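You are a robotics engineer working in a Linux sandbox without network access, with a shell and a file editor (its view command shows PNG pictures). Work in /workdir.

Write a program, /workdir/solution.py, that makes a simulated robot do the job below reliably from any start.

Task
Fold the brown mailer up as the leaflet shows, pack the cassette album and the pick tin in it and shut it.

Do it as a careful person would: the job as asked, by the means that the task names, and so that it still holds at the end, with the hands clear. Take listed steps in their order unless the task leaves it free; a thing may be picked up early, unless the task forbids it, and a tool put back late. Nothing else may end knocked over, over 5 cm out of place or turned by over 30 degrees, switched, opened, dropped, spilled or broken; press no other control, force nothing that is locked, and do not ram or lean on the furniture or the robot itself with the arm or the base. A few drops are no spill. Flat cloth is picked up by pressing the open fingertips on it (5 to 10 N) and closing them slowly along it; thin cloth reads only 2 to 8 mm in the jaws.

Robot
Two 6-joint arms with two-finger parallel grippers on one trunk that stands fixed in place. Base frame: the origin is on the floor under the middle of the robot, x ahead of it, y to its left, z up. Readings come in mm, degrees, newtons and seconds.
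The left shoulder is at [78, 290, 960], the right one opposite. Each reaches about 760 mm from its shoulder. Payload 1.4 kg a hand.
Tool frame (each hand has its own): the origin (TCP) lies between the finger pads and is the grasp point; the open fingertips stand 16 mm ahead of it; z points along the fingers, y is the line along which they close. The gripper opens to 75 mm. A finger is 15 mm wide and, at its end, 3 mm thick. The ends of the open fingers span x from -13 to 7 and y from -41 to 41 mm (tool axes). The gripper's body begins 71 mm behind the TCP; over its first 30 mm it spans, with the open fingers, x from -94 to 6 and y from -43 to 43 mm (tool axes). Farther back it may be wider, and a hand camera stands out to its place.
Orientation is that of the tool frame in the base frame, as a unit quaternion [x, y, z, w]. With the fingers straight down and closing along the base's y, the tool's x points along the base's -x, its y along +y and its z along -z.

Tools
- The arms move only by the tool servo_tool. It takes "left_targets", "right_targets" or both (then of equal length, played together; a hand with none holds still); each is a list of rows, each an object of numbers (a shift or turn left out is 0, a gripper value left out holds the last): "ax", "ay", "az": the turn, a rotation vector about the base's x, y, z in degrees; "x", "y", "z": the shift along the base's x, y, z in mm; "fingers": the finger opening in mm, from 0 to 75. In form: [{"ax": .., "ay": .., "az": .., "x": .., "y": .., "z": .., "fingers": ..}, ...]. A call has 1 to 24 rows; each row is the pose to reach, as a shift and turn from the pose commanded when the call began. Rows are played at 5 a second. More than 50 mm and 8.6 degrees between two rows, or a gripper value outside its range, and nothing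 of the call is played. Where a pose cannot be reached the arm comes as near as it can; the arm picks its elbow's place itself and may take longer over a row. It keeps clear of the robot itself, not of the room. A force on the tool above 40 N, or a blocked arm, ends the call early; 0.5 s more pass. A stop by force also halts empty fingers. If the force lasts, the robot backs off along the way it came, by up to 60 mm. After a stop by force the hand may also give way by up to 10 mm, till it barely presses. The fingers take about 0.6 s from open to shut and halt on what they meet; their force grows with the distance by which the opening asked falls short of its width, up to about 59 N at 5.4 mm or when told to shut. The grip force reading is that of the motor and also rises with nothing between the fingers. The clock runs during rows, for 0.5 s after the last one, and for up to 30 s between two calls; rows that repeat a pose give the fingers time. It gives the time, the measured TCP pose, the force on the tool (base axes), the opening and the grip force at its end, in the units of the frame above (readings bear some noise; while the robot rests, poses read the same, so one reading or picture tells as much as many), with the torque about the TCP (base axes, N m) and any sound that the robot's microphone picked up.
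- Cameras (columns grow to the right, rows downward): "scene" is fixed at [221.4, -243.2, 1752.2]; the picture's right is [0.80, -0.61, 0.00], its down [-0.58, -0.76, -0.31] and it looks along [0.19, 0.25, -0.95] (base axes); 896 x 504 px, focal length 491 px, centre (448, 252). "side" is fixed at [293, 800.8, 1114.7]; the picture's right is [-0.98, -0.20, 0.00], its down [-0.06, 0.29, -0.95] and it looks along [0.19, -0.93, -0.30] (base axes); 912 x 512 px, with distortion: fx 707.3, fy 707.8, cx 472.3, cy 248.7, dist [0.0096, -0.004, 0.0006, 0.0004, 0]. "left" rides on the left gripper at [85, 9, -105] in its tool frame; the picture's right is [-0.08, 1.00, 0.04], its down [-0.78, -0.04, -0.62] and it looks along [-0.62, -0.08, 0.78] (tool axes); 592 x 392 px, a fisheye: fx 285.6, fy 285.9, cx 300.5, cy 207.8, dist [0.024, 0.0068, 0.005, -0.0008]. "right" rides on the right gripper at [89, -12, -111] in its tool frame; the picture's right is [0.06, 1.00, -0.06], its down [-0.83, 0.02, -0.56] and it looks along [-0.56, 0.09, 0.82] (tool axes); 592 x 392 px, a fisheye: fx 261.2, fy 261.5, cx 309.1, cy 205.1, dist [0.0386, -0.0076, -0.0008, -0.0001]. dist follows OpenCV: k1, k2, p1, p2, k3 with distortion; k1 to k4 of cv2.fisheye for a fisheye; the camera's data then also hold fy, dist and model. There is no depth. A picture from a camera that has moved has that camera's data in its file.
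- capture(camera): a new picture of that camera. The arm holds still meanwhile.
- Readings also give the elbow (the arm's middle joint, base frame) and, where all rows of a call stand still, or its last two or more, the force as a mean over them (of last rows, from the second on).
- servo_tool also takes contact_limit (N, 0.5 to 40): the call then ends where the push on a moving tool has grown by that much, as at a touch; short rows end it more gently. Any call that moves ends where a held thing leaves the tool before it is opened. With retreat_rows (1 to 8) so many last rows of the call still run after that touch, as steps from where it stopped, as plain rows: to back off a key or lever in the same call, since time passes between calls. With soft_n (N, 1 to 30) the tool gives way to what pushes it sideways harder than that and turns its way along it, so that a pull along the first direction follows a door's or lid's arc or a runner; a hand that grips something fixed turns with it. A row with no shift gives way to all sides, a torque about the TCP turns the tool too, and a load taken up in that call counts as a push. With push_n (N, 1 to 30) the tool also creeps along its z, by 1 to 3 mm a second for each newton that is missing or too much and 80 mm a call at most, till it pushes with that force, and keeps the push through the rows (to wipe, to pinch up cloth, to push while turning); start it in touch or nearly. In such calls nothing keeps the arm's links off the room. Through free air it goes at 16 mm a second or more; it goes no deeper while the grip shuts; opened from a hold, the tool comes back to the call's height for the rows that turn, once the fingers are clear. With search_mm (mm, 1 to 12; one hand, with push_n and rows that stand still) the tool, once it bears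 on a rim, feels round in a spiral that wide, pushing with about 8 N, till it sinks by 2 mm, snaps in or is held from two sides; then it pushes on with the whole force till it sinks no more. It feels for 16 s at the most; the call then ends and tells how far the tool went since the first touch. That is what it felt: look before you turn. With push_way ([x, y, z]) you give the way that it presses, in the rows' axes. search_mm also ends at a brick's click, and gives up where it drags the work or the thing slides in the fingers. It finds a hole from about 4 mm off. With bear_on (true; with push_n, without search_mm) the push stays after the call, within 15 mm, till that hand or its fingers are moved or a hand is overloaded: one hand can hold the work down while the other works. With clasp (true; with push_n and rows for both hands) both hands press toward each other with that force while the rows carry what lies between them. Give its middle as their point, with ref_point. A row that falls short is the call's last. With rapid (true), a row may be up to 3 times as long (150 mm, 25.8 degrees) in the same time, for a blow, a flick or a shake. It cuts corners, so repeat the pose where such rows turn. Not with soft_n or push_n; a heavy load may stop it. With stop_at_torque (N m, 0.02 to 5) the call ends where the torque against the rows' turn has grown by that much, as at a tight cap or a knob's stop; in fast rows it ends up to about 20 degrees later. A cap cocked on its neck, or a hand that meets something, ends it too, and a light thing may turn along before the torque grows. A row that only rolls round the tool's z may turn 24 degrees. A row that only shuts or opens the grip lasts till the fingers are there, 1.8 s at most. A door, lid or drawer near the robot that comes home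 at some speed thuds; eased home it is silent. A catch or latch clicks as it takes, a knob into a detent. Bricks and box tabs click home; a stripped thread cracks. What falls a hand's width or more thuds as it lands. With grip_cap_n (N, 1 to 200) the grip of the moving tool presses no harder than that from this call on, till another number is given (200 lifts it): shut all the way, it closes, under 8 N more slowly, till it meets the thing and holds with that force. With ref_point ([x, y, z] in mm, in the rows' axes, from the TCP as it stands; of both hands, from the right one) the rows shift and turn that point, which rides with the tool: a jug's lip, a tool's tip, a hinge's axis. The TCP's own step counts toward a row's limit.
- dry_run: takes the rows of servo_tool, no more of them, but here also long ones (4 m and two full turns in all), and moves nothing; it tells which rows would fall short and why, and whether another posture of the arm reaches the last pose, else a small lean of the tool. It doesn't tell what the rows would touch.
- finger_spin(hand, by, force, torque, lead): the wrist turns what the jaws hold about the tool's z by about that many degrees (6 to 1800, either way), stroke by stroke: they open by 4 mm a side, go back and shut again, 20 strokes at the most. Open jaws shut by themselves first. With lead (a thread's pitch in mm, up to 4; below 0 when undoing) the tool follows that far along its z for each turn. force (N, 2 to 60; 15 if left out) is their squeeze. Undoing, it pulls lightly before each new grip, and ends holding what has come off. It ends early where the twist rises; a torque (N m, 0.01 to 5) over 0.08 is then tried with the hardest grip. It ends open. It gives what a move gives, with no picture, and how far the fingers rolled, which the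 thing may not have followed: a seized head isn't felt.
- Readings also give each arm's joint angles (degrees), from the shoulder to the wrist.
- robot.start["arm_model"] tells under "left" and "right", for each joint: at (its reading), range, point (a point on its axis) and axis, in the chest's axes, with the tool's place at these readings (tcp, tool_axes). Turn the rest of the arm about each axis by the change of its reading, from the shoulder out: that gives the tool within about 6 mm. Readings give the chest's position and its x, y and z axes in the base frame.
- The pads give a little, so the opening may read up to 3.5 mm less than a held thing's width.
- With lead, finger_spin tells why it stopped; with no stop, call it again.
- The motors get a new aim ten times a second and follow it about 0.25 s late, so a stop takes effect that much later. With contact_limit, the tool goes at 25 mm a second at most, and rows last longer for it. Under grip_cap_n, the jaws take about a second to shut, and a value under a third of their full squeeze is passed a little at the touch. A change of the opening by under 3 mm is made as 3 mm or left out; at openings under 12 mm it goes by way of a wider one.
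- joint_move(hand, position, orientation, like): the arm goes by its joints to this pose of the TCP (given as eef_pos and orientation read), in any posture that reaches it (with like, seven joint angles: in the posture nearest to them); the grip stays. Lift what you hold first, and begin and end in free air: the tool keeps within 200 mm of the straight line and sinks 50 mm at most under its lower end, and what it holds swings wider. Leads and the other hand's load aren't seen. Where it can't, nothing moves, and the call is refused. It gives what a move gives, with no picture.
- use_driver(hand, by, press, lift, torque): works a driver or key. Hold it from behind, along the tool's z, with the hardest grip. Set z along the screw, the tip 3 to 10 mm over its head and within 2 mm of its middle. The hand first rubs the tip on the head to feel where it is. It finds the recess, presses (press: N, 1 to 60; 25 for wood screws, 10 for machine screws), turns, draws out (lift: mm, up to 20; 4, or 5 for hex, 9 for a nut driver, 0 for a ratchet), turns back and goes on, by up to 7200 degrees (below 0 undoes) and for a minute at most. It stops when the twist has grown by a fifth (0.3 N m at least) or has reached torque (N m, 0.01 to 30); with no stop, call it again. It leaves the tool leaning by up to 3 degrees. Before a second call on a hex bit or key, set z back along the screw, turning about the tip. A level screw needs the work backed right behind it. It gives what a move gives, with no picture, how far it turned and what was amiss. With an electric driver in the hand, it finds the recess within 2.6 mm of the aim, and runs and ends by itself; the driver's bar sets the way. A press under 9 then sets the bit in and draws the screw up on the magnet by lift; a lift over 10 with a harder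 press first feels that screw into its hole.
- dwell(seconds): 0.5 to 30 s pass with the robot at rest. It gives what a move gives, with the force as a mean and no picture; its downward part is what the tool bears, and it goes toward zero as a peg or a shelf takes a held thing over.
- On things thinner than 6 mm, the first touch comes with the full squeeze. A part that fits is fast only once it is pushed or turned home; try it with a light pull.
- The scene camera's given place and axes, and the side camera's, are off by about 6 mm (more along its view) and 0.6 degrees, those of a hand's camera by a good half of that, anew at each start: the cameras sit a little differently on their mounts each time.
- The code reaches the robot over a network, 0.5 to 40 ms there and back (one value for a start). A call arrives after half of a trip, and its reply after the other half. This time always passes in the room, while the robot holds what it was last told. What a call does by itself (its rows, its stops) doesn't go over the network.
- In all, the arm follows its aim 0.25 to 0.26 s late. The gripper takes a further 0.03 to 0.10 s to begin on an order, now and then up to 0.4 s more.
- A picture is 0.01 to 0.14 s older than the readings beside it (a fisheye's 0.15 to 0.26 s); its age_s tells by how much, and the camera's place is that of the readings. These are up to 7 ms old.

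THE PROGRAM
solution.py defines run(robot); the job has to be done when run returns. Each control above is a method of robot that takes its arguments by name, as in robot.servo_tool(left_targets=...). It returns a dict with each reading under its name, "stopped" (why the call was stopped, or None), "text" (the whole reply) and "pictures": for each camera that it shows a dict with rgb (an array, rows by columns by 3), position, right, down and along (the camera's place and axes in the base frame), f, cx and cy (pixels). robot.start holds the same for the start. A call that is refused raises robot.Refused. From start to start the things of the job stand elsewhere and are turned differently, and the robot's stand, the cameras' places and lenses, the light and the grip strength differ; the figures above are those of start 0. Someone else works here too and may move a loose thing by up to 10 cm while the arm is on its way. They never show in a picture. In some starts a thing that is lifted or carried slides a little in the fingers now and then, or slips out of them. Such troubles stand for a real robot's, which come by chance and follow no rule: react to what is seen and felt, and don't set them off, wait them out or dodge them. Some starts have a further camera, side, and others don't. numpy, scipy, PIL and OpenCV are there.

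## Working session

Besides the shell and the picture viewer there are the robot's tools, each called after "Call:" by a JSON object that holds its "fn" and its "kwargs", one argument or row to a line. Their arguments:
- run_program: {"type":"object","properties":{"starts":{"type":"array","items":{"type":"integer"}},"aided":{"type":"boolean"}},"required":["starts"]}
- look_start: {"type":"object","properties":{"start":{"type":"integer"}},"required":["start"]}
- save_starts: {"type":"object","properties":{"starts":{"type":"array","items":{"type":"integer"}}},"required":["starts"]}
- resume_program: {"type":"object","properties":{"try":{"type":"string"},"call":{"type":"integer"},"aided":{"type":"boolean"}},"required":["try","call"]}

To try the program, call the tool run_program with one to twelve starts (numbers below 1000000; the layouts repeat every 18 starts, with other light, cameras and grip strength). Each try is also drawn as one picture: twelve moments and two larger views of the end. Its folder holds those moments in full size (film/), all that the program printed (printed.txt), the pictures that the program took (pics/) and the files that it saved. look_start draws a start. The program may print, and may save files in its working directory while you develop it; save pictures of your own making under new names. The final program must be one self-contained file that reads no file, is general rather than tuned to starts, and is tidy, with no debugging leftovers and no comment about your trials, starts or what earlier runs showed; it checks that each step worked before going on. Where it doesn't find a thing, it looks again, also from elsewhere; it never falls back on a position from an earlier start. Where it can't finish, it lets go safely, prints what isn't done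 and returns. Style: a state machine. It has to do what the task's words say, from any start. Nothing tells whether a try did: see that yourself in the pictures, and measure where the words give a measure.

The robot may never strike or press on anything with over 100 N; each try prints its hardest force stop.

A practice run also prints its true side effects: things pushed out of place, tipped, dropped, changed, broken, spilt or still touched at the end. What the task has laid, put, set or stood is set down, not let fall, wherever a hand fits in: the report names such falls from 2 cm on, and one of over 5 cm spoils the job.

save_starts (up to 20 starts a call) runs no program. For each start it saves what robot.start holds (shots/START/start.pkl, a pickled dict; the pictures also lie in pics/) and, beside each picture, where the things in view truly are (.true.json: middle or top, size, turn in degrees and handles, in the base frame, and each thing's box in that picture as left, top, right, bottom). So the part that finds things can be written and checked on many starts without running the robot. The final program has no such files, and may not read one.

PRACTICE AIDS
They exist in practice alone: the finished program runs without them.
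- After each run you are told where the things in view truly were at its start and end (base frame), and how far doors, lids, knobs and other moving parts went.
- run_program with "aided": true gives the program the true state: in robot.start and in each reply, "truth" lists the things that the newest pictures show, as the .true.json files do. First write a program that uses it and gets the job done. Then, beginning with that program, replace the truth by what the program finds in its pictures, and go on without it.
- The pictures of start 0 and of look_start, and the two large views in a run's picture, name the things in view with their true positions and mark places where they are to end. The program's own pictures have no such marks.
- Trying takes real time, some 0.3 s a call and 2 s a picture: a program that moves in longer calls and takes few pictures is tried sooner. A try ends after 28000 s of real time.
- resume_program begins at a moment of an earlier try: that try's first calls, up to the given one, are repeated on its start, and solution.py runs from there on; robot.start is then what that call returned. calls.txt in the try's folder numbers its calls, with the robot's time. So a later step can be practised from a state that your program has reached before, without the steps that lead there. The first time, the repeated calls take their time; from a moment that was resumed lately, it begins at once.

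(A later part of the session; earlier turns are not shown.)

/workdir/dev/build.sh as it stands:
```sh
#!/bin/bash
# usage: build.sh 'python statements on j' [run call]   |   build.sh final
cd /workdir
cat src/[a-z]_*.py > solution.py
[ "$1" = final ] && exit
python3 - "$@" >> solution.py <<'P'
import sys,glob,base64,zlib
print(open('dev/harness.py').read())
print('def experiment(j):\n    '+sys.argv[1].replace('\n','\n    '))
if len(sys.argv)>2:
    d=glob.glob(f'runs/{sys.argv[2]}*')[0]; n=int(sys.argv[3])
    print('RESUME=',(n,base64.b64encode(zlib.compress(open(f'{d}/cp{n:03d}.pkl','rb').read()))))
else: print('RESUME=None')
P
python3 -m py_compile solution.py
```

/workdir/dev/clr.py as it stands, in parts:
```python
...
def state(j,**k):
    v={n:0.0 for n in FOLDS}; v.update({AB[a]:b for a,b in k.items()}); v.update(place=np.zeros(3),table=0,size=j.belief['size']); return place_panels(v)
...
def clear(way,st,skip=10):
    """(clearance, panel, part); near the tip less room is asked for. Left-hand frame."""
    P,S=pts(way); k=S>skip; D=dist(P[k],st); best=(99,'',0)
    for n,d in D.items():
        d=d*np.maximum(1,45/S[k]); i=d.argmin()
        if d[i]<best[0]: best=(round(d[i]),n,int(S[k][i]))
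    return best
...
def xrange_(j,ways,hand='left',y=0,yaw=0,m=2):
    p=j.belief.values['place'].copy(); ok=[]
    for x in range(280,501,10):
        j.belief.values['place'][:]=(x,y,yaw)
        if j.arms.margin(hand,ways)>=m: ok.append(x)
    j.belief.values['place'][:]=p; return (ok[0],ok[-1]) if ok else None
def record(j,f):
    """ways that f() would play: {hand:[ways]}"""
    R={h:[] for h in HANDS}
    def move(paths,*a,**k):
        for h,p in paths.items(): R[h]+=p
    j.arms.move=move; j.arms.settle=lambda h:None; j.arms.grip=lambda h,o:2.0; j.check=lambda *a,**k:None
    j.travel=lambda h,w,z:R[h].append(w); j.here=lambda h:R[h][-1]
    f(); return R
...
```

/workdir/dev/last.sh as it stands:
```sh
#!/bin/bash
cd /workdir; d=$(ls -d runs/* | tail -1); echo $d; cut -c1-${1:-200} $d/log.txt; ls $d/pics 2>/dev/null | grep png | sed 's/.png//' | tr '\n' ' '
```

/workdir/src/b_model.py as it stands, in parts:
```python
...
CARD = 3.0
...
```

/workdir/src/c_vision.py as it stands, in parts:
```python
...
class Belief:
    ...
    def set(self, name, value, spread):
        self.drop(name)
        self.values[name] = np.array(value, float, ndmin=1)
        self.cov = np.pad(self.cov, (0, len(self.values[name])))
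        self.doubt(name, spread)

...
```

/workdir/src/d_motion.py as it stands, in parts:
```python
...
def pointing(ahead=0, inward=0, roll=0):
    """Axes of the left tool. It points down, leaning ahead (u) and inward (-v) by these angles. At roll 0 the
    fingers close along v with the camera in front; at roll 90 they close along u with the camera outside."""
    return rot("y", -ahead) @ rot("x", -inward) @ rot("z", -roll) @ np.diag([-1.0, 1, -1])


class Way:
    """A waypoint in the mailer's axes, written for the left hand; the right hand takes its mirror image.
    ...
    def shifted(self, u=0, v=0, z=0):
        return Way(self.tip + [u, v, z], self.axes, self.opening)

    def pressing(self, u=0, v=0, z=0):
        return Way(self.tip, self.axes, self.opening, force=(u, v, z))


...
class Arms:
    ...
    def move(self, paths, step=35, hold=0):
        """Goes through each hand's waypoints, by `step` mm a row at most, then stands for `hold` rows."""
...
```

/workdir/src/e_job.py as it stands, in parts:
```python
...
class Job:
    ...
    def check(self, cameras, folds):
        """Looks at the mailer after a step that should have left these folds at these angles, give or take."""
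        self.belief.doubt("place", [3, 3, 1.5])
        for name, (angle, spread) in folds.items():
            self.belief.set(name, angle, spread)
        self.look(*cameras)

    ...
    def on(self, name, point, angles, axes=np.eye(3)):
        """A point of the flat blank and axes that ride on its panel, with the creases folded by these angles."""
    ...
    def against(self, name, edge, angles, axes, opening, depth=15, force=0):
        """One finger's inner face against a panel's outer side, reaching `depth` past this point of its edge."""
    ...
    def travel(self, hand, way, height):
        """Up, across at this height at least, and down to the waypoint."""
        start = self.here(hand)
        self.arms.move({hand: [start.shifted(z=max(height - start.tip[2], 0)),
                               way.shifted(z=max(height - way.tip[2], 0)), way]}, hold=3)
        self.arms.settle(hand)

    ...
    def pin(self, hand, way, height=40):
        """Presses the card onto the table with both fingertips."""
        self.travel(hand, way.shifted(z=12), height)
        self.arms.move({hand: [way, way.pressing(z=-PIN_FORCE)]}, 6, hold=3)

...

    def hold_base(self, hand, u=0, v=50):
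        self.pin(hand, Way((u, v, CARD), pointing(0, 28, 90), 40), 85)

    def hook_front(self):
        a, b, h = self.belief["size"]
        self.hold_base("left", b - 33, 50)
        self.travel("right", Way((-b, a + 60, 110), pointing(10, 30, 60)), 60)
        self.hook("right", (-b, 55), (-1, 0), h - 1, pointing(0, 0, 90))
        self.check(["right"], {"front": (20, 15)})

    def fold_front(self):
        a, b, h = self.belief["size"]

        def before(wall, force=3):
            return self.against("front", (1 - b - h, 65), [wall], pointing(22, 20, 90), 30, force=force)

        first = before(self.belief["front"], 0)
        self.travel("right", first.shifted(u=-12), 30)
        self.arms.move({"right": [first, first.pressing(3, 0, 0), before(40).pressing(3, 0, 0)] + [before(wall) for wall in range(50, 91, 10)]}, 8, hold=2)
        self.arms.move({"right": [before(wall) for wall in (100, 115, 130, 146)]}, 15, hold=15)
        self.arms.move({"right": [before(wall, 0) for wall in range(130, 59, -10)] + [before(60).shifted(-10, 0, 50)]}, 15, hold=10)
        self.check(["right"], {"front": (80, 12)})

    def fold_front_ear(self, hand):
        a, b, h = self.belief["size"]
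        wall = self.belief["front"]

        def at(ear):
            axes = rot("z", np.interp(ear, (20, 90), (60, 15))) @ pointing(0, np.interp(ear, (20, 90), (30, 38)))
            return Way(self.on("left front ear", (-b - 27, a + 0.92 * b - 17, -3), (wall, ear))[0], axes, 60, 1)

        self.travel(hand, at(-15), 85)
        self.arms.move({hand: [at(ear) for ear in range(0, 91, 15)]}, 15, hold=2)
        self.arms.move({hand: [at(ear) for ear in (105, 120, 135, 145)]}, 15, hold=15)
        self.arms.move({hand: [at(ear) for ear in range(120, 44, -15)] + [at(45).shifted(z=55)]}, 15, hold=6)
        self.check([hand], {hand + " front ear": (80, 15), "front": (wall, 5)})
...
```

```bash
cd /workdir
python3 - <<'E'
from dev.ed import *
sub('hook_front','')
sub('hold_base','''
    def hold_base(self, hand, u=0, v=50):
        self.pin(hand, Way((u, v, CARD), pointing(0, 28, 90), 30), 85)
''')
sub('fold_front','''
    def fold_front(self):
        """The right hand tips the mailer back by its lid, so that a left finger gets under the front wall."""
        a, b, h = self.belief["size"]
        back, lid = self.belief["back"], self.belief["lid"]

        def on_lid(tilt):
            return Way(self.on("lid", (3 * b + h - 18, 40, CARD + 4), (back - tilt, lid))[0], pointing(15, 20, 90))

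        def before(wall, force=1):
            return self.against("front", (1 - b - h, 68), [wall], pointing(30, 15, 90), 34, force=force * (1.5 + wall / 45))

        under = Way((13 - b - h, 68, 3), pointing(30, 15, 90), 44, -1)
        self.travel("left", under.shifted(u=-25, z=4), 30)
        self.travel("right", on_lid(-12).shifted(v=a + 30), 150)
        self.arms.move({"right": [on_lid(-12), on_lid(-4)]})
        self.arms.move({"right": [on_lid(tilt) for tilt in (0, 6, 11)]}, 6)
        self.arms.move({"left": [under]}, 8)
        self.arms.move({"right": [on_lid(4), on_lid(-12)]}, 8)
        self.hold_base("right", b - 34, 55)
        self.arms.move({"left": [under.pressing(u=2.5), before(30).pressing(u=2.5)] + [before(wall) for wall in range(45, 91, 15)]}, 6, hold=2)
        self.arms.move({"left": [before(wall) for wall in (100, 115, 130, 143)]}, 10, hold=10)
        self.arms.move({"left": [before(wall, 0) for wall in range(130, 59, -10)] + [before(60).shifted(-10, 0, 50)]}, 15, hold=10)
        self.check(["left"], {"front": (80, 12)})
''')
E
cat > dev/t1.py <<'E'
from dev.clr import *
j=job((395,0,0)); a,b,h=j.belief['size']; j.belief.set('back',74,0)
R=record(j,j.fold_front); H=R['right'][-1]
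print(xrange_(j,R['left']),xrange_(j,R['right'],'right'),clear(H,state(j,F=142,B=76)),clear(R['right'][3],state(j,B=74)))
print([gap(j,w,H) for w in R['left']])
E
python3 -m dev.t1;  dev/build.sh 'j.check([]); j.fold_front(); need("F",60)
j.unpin("right"); j.hold_base("right",0,70); j.fold_front_ear("left"); snap("scene"); j.fold_back_ear("left"); snap("scene")' 025 55
```

```text
(390, 500) (280, 450) (6, 'left wing', 100) (8, 'tuck', 13)
[95, 72, 69, 76, 69, 62, 57, 49, 44, 37, 30, 27, 31, 35, 40, 46, 51, 57, 62, 66, 82]
```

Call:
{"fn": "resume_program", "kwargs": {
  "try": "025_start0",
  "call": 55,
  "aided": true
}}

```text
start 0: the program ran to its end; ended at 136 s after 13 calls; force stops 0; side effects: order is still touched; picture: runs/040_start0/film.png
truly, at the start (base frame, mm): brown mailer middle [386.0, 23.0, 739.0], turned -93.0 degrees; cassette album middle [509.0, 304.0, 771.0], turned -88.0 degrees; brown mailer inside top [390.0, 23.0, 740.0], turned -93.0 degrees; pick tin middle [470.0, -324.0, 746.0], turned 140.0 degrees; brown mailer left front ear middle [308.0, 147.0, 739.0], turned to -0.0 degrees (shut 90.0, open 0.0); brown mailer left outer wall middle [393.0, 151.0, 739.0], turned to -0.0 degrees (shut 90.0, open 0.0); brown mailer left wall top middle [394.0, 183.0, 739.0], turned to 0.0 degrees (shut 90.0, open 0.0); brown mailer front wall middle [301.0, 27.0, 739.0], turned to 0.0 degrees (shut 90.0, open 0.0); brown mailer left inner wall middle [396.0, 215.0, 739.0], turned to 0.0 degrees (shut 90.0, open 0.0); brown mailer left back ear middle [477.0, 139.0, 739.0], turned to 0.0 degrees (shut 90.0, open 0.0); brown mailer back wall middle [472.0, 19.0, 739.0], turned to -0.0 degrees (shut 90.0, open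 0.0); brown mailer right front ear middle [296.0, -93.0, 739.0], turned to -0.0 degrees (shut 90.0, open 0.0); brown mailer right outer wall middle [380.0, -104.0, 739.0], turned to -0.0 degrees (shut 90.0, open 0.0); brown mailer left lid wing middle [562.0, 123.0, 739.0], turned to 0.0 degrees (shut 90.0, open 0.0); brown mailer lid middle [556.0, 15.0, 739.0], turned to -0.0 degrees (shut 90.0, open 0.0); brown mailer right wall top middle [378.0, -137.0, 739.0], turned to 0.0 degrees (shut 90.0, open 0.0)
truly, at the end (base frame, mm): brown mailer middle [405.0, -35.0, 739.0], turned -88.0 degrees; cassette album middle [509.0, 304.0, 771.0], turned -88.0 degrees; brown mailer inside top [409.0, -35.0, 740.0], turned -88.0 degrees; pick tin middle [470.0, -324.0, 746.0], turned 140.0 degrees; brown mailer right outer wall middle [411.0, -163.0, 739.0], turned to 0.0 degrees (shut 90.0, open 0.0); brown mailer right back ear middle [479.0, -152.0, 764.0], turned to -3.8 degrees (shut 90.0, open 0.0); brown mailer back wall middle [474.0, -33.0, 766.0], turned to 66.2 degrees (shut 90.0, open 0.0); brown mailer right wall top middle [412.0, -195.0, 739.0], turned to -0.0 degrees (shut 90.0, open 0.0); brown mailer right front ear middle [326.0, -159.0, 739.0], turned to 0.0 degrees (shut 90.0, open 0.0); brown mailer front wall middle [320.0, -39.0, 739.0], turned to 0.7 degrees (shut 90.0, open 0.0); brown mailer left front ear middle [316.0, 81.0, 740.0], turned to 1.0 degrees (shut 90.0, open 0.0); brown mailer right lid wing middle [501.0, -137.0, 848.0], turned to 32.3 degrees (shut 90.0, open 0.0); brown mailer right inner wall middle [413.0, -227.0, 739.0], turned to -0.0 degrees (shut 90.0, open 0.0); brown mailer lid middle [507.0, -31.0, 843.0], turned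 to 0.5 degrees (shut 90.0, open 0.0); brown mailer left outer wall middle [400.0, 92.0, 739.0], turned to 0.0 degrees (shut 90.0, open 0.0); brown mailer left wall top middle [399.0, 125.0, 739.0], turned to 0.1 degrees (shut 90.0, open 0.0)
truly, parts that move: brown mailer left front ear turns from 90 (shut) to 0 (open) degrees: -0 at the start, -0 to 1 on the way, 1 at the end; brown mailer left outer wall turns from 90 (shut) to 0 (open) degrees: -0 at the start, -0 to -0 on the way, 0 at the end; brown mailer left wall top turns from 90 (shut) to 0 (open) degrees: 0 at the start, 0 to 0.1 on the way, 0.1 at the end; brown mailer front wall turns from 90 (shut) to 0 (open) degrees: 0 at the start, 0 to 1.2 on the way, 0.7 at the end; brown mailer left inner wall turns from 90 (shut) to 0 (open) degrees: 0 at the start, 0 to 0 on the way, 0 at the end; brown mailer left back ear turns from 90 (shut) to 0 (open) degrees: 0 at the start, -3.8 to 0 on the way, -3.8 at the end; brown mailer back wall turns from 90 (shut) to 0 (open) degrees: -0 at the start, -0 to 76.2 on the way, 66.2 at the end; brown mailer right front ear turns from 90 (shut) to 0 (open) degrees: -0 at the start, -0 to -0 on the way, 0 at the end
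```

```bash
cd /workdir && dev/last.sh
```

```text
runs/040_start0
55 AID (0.0 0.0 -0.2) 0 bm=[395,-36,739]-85/0 ca=[509,304,771]-88/0 pt=[470,-324,746]140/0 lfe=1 F=1 B=76 L=1 rbe=-4 rlw=32
56 travel l(-107 68 17) e(2 0 -1) F(0 0 1)  
57 travel r(53 168 155) e(-1 -1 -1) F(2 0 0)  
58 fold_front r(78 38 158) e(2 -2 2) F(-1 0 0)  lbe=-4
59 fold_front r(116 41 147) e(2 1 2) F(-3 2 0)  bm=[395,-36,740]-85/1 B=66
60 fold_front l(-83 67 15) e(1 -1 1) F(-1 1 0)  bm=[404,-36,739]-87/0 L=0
61 fold_front r(54 41 156) e(0 1 0) F(2 -1 -1)  
62 travel r(23 56 15) e(0 1 0) F(0 0 1)  
63 pin r(19 56 2) e(-3 1 -1) F(0 3 21)  
64 fold_front l(-35 64 61) e(11 -4 8) F(-1 1 1)  bm=[405,-35,739]-88/0
65 fold_front l(-5 68 40) e(4 0 1) F(-1 1 1)  
66 fold_front l(-75 64 98) e(1 -4 2) F(0 0 -1)  
67 AID (0.0 0.0 0.1) [172] 
File "solution.py", line 1036, in experiment | File "solution.py", line 1024, in need | <run_path>.Failed: F=0.7 | 
68 snap ('scene',) 
END bm=[405,-35,739]-88/0 ca=[509,304,771]-88/0 pt=[470,-324,746]140/0 lfe=1 F=1 lbe=-4 B=66 rbe=-4 rlw=32
077_scene 093_left 094_scene 
```

```bash
cd /workdir && python3 - <<'E'
from dev.ed import *
rep('(back - tilt, lid))[0], pointing(15, 20, 90))','(back - tilt, lid))[0], pointing(25, 20, 90))')
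rep('for tilt in (0, 6, 11)]}, 6)','for tilt in (0, 8, 16, 24)]}, 8)')
rep('[on_lid(4), on_lid(-12)]}, 8)','[on_lid(16), on_lid(8), on_lid(-6)]}, 8)')
E
python3 -m dev.t1;  dev/build.sh 'j.check([]); j.fold_front(); need("F",60)
j.unpin("right"); j.hold_base("right",0,70); j.fold_front_ear("left"); snap("scene"); j.fold_back_ear("left"); snap("scene")' 025 55
```

```text
(390, 500) (280, 480) (6, 'left wing', 100) (16, 'tuck', 13)
[95, 72, 69, 76, 69, 62, 57, 49, 44, 37, 30, 27, 31, 35, 40, 46, 51, 57, 62, 66, 82]
```

Call:
{"fn": "resume_program", "kwargs": {
  "try": "025_start0",
  "call": 55,
  "aided": true
}}

```text
start 0: the program ran to its end; ended at 138 s after 14 calls; force stops 0; side effects: order is still touched; picture: runs/041_start0/film.png
truly, at the start (base frame, mm): brown mailer middle [386.0, 23.0, 739.0], turned -93.0 degrees; cassette album middle [509.0, 304.0, 771.0], turned -88.0 degrees; brown mailer inside top [390.0, 23.0, 740.0], turned -93.0 degrees; pick tin middle [470.0, -324.0, 746.0], turned 140.0 degrees; brown mailer left front ear middle [308.0, 147.0, 739.0], turned to -0.0 degrees (shut 90.0, open 0.0); brown mailer left outer wall middle [393.0, 151.0, 739.0], turned to -0.0 degrees (shut 90.0, open 0.0); brown mailer left wall top middle [394.0, 183.0, 739.0], turned to 0.0 degrees (shut 90.0, open 0.0); brown mailer front wall middle [301.0, 27.0, 739.0], turned to 0.0 degrees (shut 90.0, open 0.0); brown mailer left inner wall middle [396.0, 215.0, 739.0], turned to 0.0 degrees (shut 90.0, open 0.0); brown mailer left back ear middle [477.0, 139.0, 739.0], turned to 0.0 degrees (shut 90.0, open 0.0); brown mailer back wall middle [472.0, 19.0, 739.0], turned to -0.0 degrees (shut 90.0, open 0.0);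 brown mailer right front ear middle [296.0, -93.0, 739.0], turned to -0.0 degrees (shut 90.0, open 0.0); brown mailer right outer wall middle [380.0, -104.0, 739.0], turned to -0.0 degrees (shut 90.0, open 0.0); brown mailer left lid wing middle [562.0, 123.0, 739.0], turned to 0.0 degrees (shut 90.0, open 0.0); brown mailer lid middle [556.0, 15.0, 739.0], turned to -0.0 degrees (shut 90.0, open 0.0); brown mailer right wall top middle [378.0, -137.0, 739.0], turned to 0.0 degrees (shut 90.0, open 0.0)
truly, at the end (base frame, mm): brown mailer middle [401.0, -33.0, 739.0], turned -88.0 degrees; cassette album middle [509.0, 304.0, 771.0], turned -88.0 degrees; brown mailer inside top [405.0, -33.0, 740.0], turned -88.0 degrees; pick tin middle [470.0, -324.0, 746.0], turned 140.0 degrees; brown mailer right outer wall middle [405.0, -161.0, 739.0], turned to 0.7 degrees (shut 90.0, open 0.0); brown mailer right back ear middle [476.0, -151.0, 763.0], turned to -3.8 degrees (shut 90.0, open 0.0); brown mailer back wall middle [471.0, -31.0, 765.0], turned to 62.0 degrees (shut 90.0, open 0.0); brown mailer right wall top middle [406.0, -193.0, 740.0], turned to -0.0 degrees (shut 90.0, open 0.0); brown mailer right front ear middle [320.0, -156.0, 739.0], turned to 0.0 degrees (shut 90.0, open 0.0); brown mailer front wall middle [316.0, -36.0, 739.0], turned to 0.0 degrees (shut 90.0, open 0.0); brown mailer left front ear middle [313.0, 84.0, 739.0], turned to 1.0 degrees (shut 90.0, open 0.0); brown mailer right lid wing middle [504.0, -135.0, 845.0], turned to 32.3 degrees (shut 90.0, open 0.0); brown mailer right inner wall middle [407.0, -225.0, 740.0], turned to -0.0 degrees (shut 90.0, open 0.0); brown mailer lid middle [510.0, -30.0, 839.0], turned to 0.1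 degrees (shut 90.0, open 0.0); brown mailer left outer wall middle [397.0, 95.0, 739.0], turned to 0.0 degrees (shut 90.0, open 0.0); brown mailer left wall top middle [396.0, 127.0, 739.0], turned to 0.1 degrees (shut 90.0, open 0.0)
truly, parts that move: brown mailer left front ear turns from 90 (shut) to 0 (open) degrees: -0 at the start, -0 to 1 on the way, 1 at the end; brown mailer left outer wall turns from 90 (shut) to 0 (open) degrees: -0 at the start, -0 to -0 on the way, 0 at the end; brown mailer left wall top turns from 90 (shut) to 0 (open) degrees: 0 at the start, 0 to 0.1 on the way, 0.1 at the end; brown mailer front wall turns from 90 (shut) to 0 (open) degrees: 0 at the start, 0 to 7 on the way, 0 at the end; brown mailer left inner wall turns from 90 (shut) to 0 (open) degrees: 0 at the start, 0 to 0 on the way, 0 at the end; brown mailer left back ear turns from 90 (shut) to 0 (open) degrees: 0 at the start, -3.8 to 0 on the way, -3.8 at the end; brown mailer back wall turns from 90 (shut) to 0 (open) degrees: -0 at the start, -0 to 76.2 on the way, 62 at the end; brown mailer right front ear turns from 90 (shut) to 0 (open) degrees: -0 at the start, -0 to -0 on the way, 0 at the end
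```

```bash
cd /workdir && dev/last.sh
```

```text
runs/041_start0
55 AID (0.0 0.0 -0.2) 0 bm=[395,-36,739]-85/0 ca=[509,304,771]-88/0 pt=[470,-324,746]140/0 lfe=1 F=1 B=76 L=1 rbe=-4 rlw=32
56 travel l(-106 68 16) e(3 0 -2) F(0 0 1)  
58 travel r(53 168 155) e(-1 -1 -1) F(2 0 0)  
59 fold_front r(78 39 158) e(2 -1 2) F(-2 1 0)  lbe=-4
60 fold_front r(146 41 129) e(1 1 1) F(-2 1 1)  bm=[396,-36,747]-85/8 B=62 L=0
61 fold_front l(-83 67 15) e(1 -1 1) F(0 1 1)  
62 fold_front r(70 40 155) e(0 0 -1) F(3 -1 -1)  bm=[395,-36,745]-85/6
63 travel r(22 56 15) e(0 1 0) F(0 0 0)  bm=[396,-36,745]-85/6
64 pin r(21 54 2) e(-2 -1 -1) F(1 1 19)  bm=[399,-34,739]-87/0 F=7 row=1
65 fold_front l(-34 64 62) e(11 -4 8) F(-1 1 1)  bm=[401,-33,739]-88/0 F=0
66 fold_front l(-5 68 41) e(4 0 2) F(-1 1 1)  
67 fold_front l(-76 65 99) e(0 -3 3) F(0 0 -1)  
68 AID (-0.0 0.1 -0.1) [175] 
File "solution.py", line 1036, in experiment | File "solution.py", line 1024, in need | <run_path>.Failed: F=0.0 | 
69 snap ('scene',) 
END bm=[401,-33,739]-88/0 ca=[509,304,771]-88/0 pt=[470,-324,746]140/0 lfe=1 lbe=-4 B=62 row=1 rbe=-4 rlw=32
077_scene 094_left 095_scene 
```

```bash
cd /workdir && cat src/e_job.py
```

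```text
# ---------------------------------------------------------------- the job

OTHER = {"left": "right", "right": "left"}
PIN_FORCE = 16


class Job:
    def __init__(self, robot):
        self.robot, self.belief = robot, Belief()
        self.arms = Arms(robot, self.belief)

    # ------------------------------------------------------------ looking

    def take(self, camera):
        picture = self.robot.capture(camera=camera)["pictures"][camera]
        return View(camera, picture, self.arms.joints(camera) if camera in HANDS else None)

    def look(self, *cameras, fingertips=False):
        """Brings the belief up to date from these cameras. Gives how many points of the mailer agree."""
        count = 0
        for camera in cameras:
            view = self.take(camera)
            if fingertips:
                self.belief.learn_fingertips(view, self.arms.readings[camera + "_finger_gap"])
            if camera in HANDS:
                self.belief.set(view.name, np.zeros(6), PLAY)
            count += len(self.belief.refine([view], (6, 3, 2), self.belief.search(view, (8, 4, 2)))[0])
            self.belief.drop(view.name)
        return count

    def check(self, cameras, folds):
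        """Looks at the mailer after a step that should have left these folds at these angles, give or take."""
        self.belief.doubt("place", [3, 3, 1.5])
        for name, (angle, spread) in folds.items():
            self.belief.set(name, angle, spread)
        self.look(*cameras)

    # ------------------------------------------------------------ small moves

    def here(self, hand):
        return Way(*self.arms.tip(hand), self.arms.opening[hand])

    def on(self, name, point, angles, axes=np.eye(3)):
        """A point of the flat blank and axes that ride on its panel, with the creases folded by these angles."""
        panels, point = cut_blank(self.belief["size"]), np.array(point, float)
        for angle in angles[::-1]:
            panel = panels[name]
            fold = turn(panel.axis * angle)
            point, axes, name = panel.pivot + fold @ (point - panel.pivot), fold @ axes, panel.parent
        return point, axes

    def against(self, name, edge, angles, axes, opening, depth=15, force=0):
        """One finger's inner face against a panel's outer side, reaching `depth` past this point of its edge."""
        point, panel_axes = self.on(name, (*edge, 0), angles)
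        normal, inward = -panel_axes[:, 2], -panel_axes @ USUAL_BLANK[name].out
        finger = np.sign(axes[:, 1] @ (normal - UP))
        if axes[:, 2] @ normal > 0:
            along = np.cross(normal, inward)
            inward = unit(axes[:, 2] - along * (axes[:, 2] @ along))
        point = point + depth * inward + 1.5 * normal
        return Way([*point[:2], max(point[2], 6)], axes, opening, finger, -force * normal)

    def leaning(self, hand, path, least=0):
        """The path, as a function of the tool's lean ahead, at the least lean that keeps it within reach."""
        leans = np.arange(least, least + 41, 4)
        margins = [min(self.arms.margin(hand, path(lean)), 5) for lean in leans]
        return path(leans[np.argmax(margins)])

    def travel(self, hand, way, height):
        """Up, across at this height at least, and down to the waypoint."""
        start = self.here(hand)
        self.arms.move({hand: [start.shifted(z=max(height - start.tip[2], 0)),
                               way.shifted(z=max(height - way.tip[2], 0)), way]}, hold=3)
        self.arms.settle(hand)

    def parked(self, hand):
        point = np.array([280, SIDE[hand] * 420, 930])
        return Way(*self.arms.from_room(hand, point, pointing()), WIDE)

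    def pin(self, hand, way, height=40):
        """Presses the card onto the table with both fingertips."""
        self.travel(hand, way.shifted(z=12), height)
        self.arms.move({hand: [way, way.pressing(z=-PIN_FORCE)]}, 6, hold=3)

    def unpin(self, hand, height=30):
        way = self.here(hand)
        self.arms.move({hand: [way, way.shifted(z=6), way.shifted(z=height)]}, 20)

    def hook(self, hand, hinge, out, length, axes, push=7, opening=30, top=60):
        """Sets a fingertip on the table by a flat panel's edge, presses on the edge and whisks it up
        so far that it stays clear of the table."""
        hinge, out = np.array([*hinge, 0.0]), np.array([*out, 0.0])
        finger, axes = np.sign(axes[:, 1] @ out), turn(8 * np.cross(UP, out)) @ axes

        def at(radius, rise, push=0, down=0):
            return Way(hinge + radius * (out * cos(rise) + UP * sin(rise)), axes, opening, finger, -push * out - down * UP)

        self.travel(hand, at(length + 4, 0).shifted(z=12), 60)
        self.arms.move({hand: [at(length + 4, 0, 0, 4)]}, 5, hold=2)
        hinge[2] = np.clip(self.arms.tip(hand)[0][2] - at(length, 0).tip[2], -3, 2)
        self.arms.move({hand: [at(length + 4, 0, 0, 1), at(length, 0, 4, 2)]}, 4, hold=2)
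        hinge += out * np.clip((self.arms.tip(hand)[0] - at(length, 0).tip) @ out, -6, 0)
        self.arms.move({hand: [at(length, 0, 3, 12), at(length, 0, push, 10)]}, 4, hold=2)
        self.arms.move({hand: [at(length, rise, push * (1 - rise / 180)) for rise in (10, 35, top)]}, 30)
        self.arms.move({hand: [at(length, top).shifted(*(30 * out + 10 * UP))]}, 25, hold=5)

    # ------------------------------------------------------------ states

    def survey(self):
        self.arms.move({hand: [self.parked(hand)] for hand in HANDS}, hold=2)
        view = self.take("scene")
        self.belief.refine([view], (5, 3, 2, 2), self.belief.search(view, (5, 3, 2), 8000))

    def calibrate(self):
        stations = (((-20, 100, 160), 5, 10, 30), ((10, 90, 90), 0, 30, 90), ((140, 75, 70), 30, 0, 0),
                    ((110, 110, 125), 10, 45, 20), ((20, 140, 110), 5, -10, 70))
        for number, (point, ahead, inward, roll) in enumerate(stations):
            paths = {hand: self.leaning(hand, lambda lean: [Way(point, pointing(lean, inward, roll), WIDE)], ahead)
                     for hand in HANDS}
            self.arms.move(paths, hold=5)
            self.look(*HANDS, fingertips=number in (0, 2))

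    def hook_wing(self):
        a, b, h = self.belief["size"]
        u = b + 1.83 * h + 9
        self.pin("left", self.leaning("left", lambda lean: [Way((u - 15, 40, CARD), pointing(lean), WIDE)], 5)[0])
        axes = self.leaning("right", lambda lean: [Way((u, a - 30, 50), pointing(lean))], 5)[0].axes
        self.hook("right", (u, a - 11), (0, 1), 0.83 * h, axes)
        self.unpin("left")
        self.check(["right"], {"right wing": (20, 15)})

    def lift_lid(self):
        a, b, h = self.belief["size"]

        def grip(wall, lean, depth=22, opening=0):
            point = (b + 1.83 * h + 5, a - 11 + 0.83 * h - depth, CARD / 2)
            return Way(*self.on("left wing", point, (wall, 0, 40), rot("x", -90) @ pointing(lean)), opening)

        self.pin("left", Way((-12, 55, CARD), pointing(0, 20, 90), 65))
        ways = self.leaning("right", lambda lean: [grip(0, lean, 22, 36).shifted(v=28), grip(0, lean, 22, 36)]
                            + [grip(wall, lean) for wall in (10, 20, 30)], -8)
        lean = atan(ways[0].axes[0, 2], -ways[0].axes[0, 0])
        self.travel("right", ways[0], 50)
        self.arms.move({"right": ways[1:2]}, 10, hold=2)
        self.arms.grip("right", 0)
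        rise = [grip(wall, lean) for wall in range(35, 86, 5)]
        rise = [way for k, way in enumerate(rise) if self.arms.margin("right", rise[:k + 1]) > 2]
        self.arms.move({"right": ways[2:] + rise}, 15, hold=12)
        self.arms.move({"right": rise[::-1] + ways[-1:]}, 15)
        self.unpin("left", 60)
        self.drag("right", ways[-1], [385, -35, 5])
        self.arms.grip("right", 30)
        self.arms.move({"right": [grip(30, lean, -20, 30)]}, 15, hold=5)
        self.check(HANDS, {"right wing": (30, 8), "back": (25, 10), "lid": (0, 3)})

    def drag(self, hand, way, place):
        self.belief.set("place", place, [6, 4, 2])
        self.arms.move({hand: [way]}, 8, hold=2)

    def fold_back(self):
        a, b, h = self.belief["size"]

        def behind(wall, clear=5):
            axes = rot("z", np.interp(wall, (30, 90, 120), (10, -6, 0))) @ pointing(0, np.interp(wall, (90, 150), (60, 40)))
            if wall >= 90:
                return Way(self.on("back", (b + h + 4, a - 29, -clear), [wall])[0], axes)
            return Way(self.on("back", (b + h + 14, a - 11, -clear), [wall])[0] + 21 * axes[:, 2], axes)

        self.pin("left", Way((12 - b, -15, CARD), pointing(50, 0, 90)))
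        under = behind(self.belief["back"] - 6)
        under.tip[2] = max(under.tip[2], 8)
        self.travel("right", under.shifted(v=70), 30)
        self.arms.move({"right": [under]}, 12, hold=2)
        self.arms.move({"right": [behind(wall) for wall in range(40, 91, 10)]}, 15, hold=2)
        self.arms.move({"right": [behind(wall) for wall in (100, 110, 120)]}, 15, hold=2)
        self.arms.move({"right": [behind(wall) for wall in (130, 140, 148)]}, 15, hold=15)
        self.arms.move({"right": [behind(wall) for wall in range(140, 69, -10)]}, 15, hold=2)
        self.arms.move({"right": [behind(70).shifted(v=80, z=40)]}, 15, hold=10)
        self.unpin("left")
        self.check(["right", "scene"], {"back": (85, 12), "lid": (0, 6), "right wing": (30, 8), "right back ear": (0, 5)})

    def hold_base(self, hand, u=0, v=50):
        self.pin(hand, Way((u, v, CARD), pointing(0, 28, 90), 30), 85)

    def fold_front(self):
        """The right hand tips the mailer back by its lid, so that a left finger gets under the front wall."""
        a, b, h = self.belief["size"]
        back, lid = self.belief["back"], self.belief["lid"]

        def on_lid(tilt):
            return Way(self.on("lid", (3 * b + h - 18, 40, CARD + 4), (back - tilt, lid))[0], pointing(25, 20, 90))

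        def before(wall, force=1):
            return self.against("front", (1 - b - h, 68), [wall], pointing(30, 15, 90), 34, force=force * (1.5 + wall / 45))

        under = Way((13 - b - h, 68, 3), pointing(30, 15, 90), 44, -1)
        self.travel("left", under.shifted(u=-25, z=4), 30)
        self.travel("right", on_lid(-12).shifted(v=a + 30), 150)
        self.arms.move({"right": [on_lid(-12), on_lid(-4)]})
        self.arms.move({"right": [on_lid(tilt) for tilt in (0, 8, 16, 24)]}, 8)
        self.arms.move({"left": [under]}, 8)
        self.arms.move({"right": [on_lid(16), on_lid(8), on_lid(-6)]}, 8)
        self.hold_base("right", b - 34, 55)
        self.arms.move({"left": [under.pressing(u=2.5), before(30).pressing(u=2.5)] + [before(wall) for wall in range(45, 91, 15)]}, 6, hold=2)
        self.arms.move({"left": [before(wall) for wall in (100, 115, 130, 143)]}, 10, hold=10)
        self.arms.move({"left": [before(wall, 0) for wall in range(130, 59, -10)] + [before(60).shifted(-10, 0, 50)]}, 15, hold=10)
        self.check(["left"], {"front": (80, 12)})

    def fold_front_ear(self, hand):
        a, b, h = self.belief["size"]
        wall = self.belief["front"]

        def at(ear):
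            axes = rot("z", np.interp(ear, (20, 90), (60, 15))) @ pointing(0, np.interp(ear, (20, 90), (30, 38)))
            return Way(self.on("left front ear", (-b - 27, a + 0.92 * b - 17, -3), (wall, ear))[0], axes, 60, 1)

        self.travel(hand, at(-15), 85)
        self.arms.move({hand: [at(ear) for ear in range(0, 91, 15)]}, 15, hold=2)
        self.arms.move({hand: [at(ear) for ear in (105, 120, 135, 145)]}, 15, hold=15)
        self.arms.move({hand: [at(ear) for ear in range(120, 44, -15)] + [at(45).shifted(z=55)]}, 15, hold=6)
        self.check([hand], {hand + " front ear": (80, 15), "front": (wall, 5)})

    def fold_back_ear(self, hand):
        a, b, h = self.belief["size"]
        wall = self.belief["back"]

        def at(ear):
            swing, lean = (np.interp(ear, (10, 50, 90, 130), keys) for keys in ((0, 5, 30, 60), (35, 50, 50, 42)))
            return Way(self.on("left back ear", (b + 24, a + 0.92 * b - 17, -6), (wall, ear))[0], rot("z", swing) @ pointing(0, lean))

        self.travel(hand, at(-15).shifted(5, 45, 25), 85)
        self.arms.move({hand: [at(-15)]}, 20)
        self.arms.move({hand: [at(ear) for ear in range(0, 91, 15)]}, 15, hold=2)
        self.arms.move({hand: [at(ear) for ear in (105, 120, 135, 145)]}, 15, hold=15)
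        self.arms.move({hand: [at(ear) for ear in range(120, 44, -15)] + [at(45).shifted(-30, 50, 55)]}, 15, hold=6)
        self.check([hand], {hand + " back ear": (80, 15), "back": (wall, 5)})

    def hook_side(self, hand):
        a, b, h = self.belief["size"]
        self.hook(hand, (0, a + h + RIM), (0, 1), h + 2.5 - RIM, pointing(10))
        self.check([hand], {hand + " outer": (3, 4), hand + " rim": (8, 6), hand + " inner": (8, 6)})

    def roll_side(self, hand):
        a, b, h = self.belief["size"]

        def at(outer, inner, opening=30):
            axes = pointing(np.interp(outer, (0, 60), (10, 20)), np.interp(outer + inner, (100, 180), (20, 12)))
            return self.against("left inner", (-6, a + 2 * h + 2.5), (outer, inner / 2, inner / 2), axes, opening)

        def astride(inner, opening=None):
            point = self.on("left inner", (-6, a + 2 * h - 13, -2), (90, inner / 2, inner / 2))[0]
            return Way(point, pointing(20, np.interp(inner, (110, 150), (-5, 0))), opening or max(a + 5 - point[1], 14), -1)

        first = at(self.belief[hand + " outer"], self.belief[hand + " rim"] + self.belief[hand + " inner"])
        self.travel(hand, first.shifted(v=10), 30)
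        self.arms.move({hand: [first, at(8, 30), at(10, 45), at(15, 60), at(30, 70)]}, 10, hold=2)
        self.arms.move({hand: [at(45, 70), at(60, 70), at(75, 70), at(90, 70)]}, 10, hold=2)
        self.arms.move({hand: [at(90, 85), at(90, 85, NARROW), astride(85, NARROW)]}, 10, hold=2)
        self.arms.move({hand: [astride(85), astride(110)]}, 10, hold=2)
        self.arms.move({hand: [astride(inner) for inner in (125, 140, 155)]}, 6, hold=2)
        self.arms.move({hand: [astride(inner) for inner in (168, 180)]}, 6, hold=2)
        self.arms.grip(hand, 5)
        self.arms.move({hand: [self.here(hand)]})
        self.arms.grip(hand, 30)
        self.arms.move({hand: [self.here(hand).shifted(-20, 0, 70)]}, 20, hold=5)
        self.check([hand], {hand + " outer": (88, 4), hand + " rim": (88, 6), hand + " inner": (88, 6)})
```

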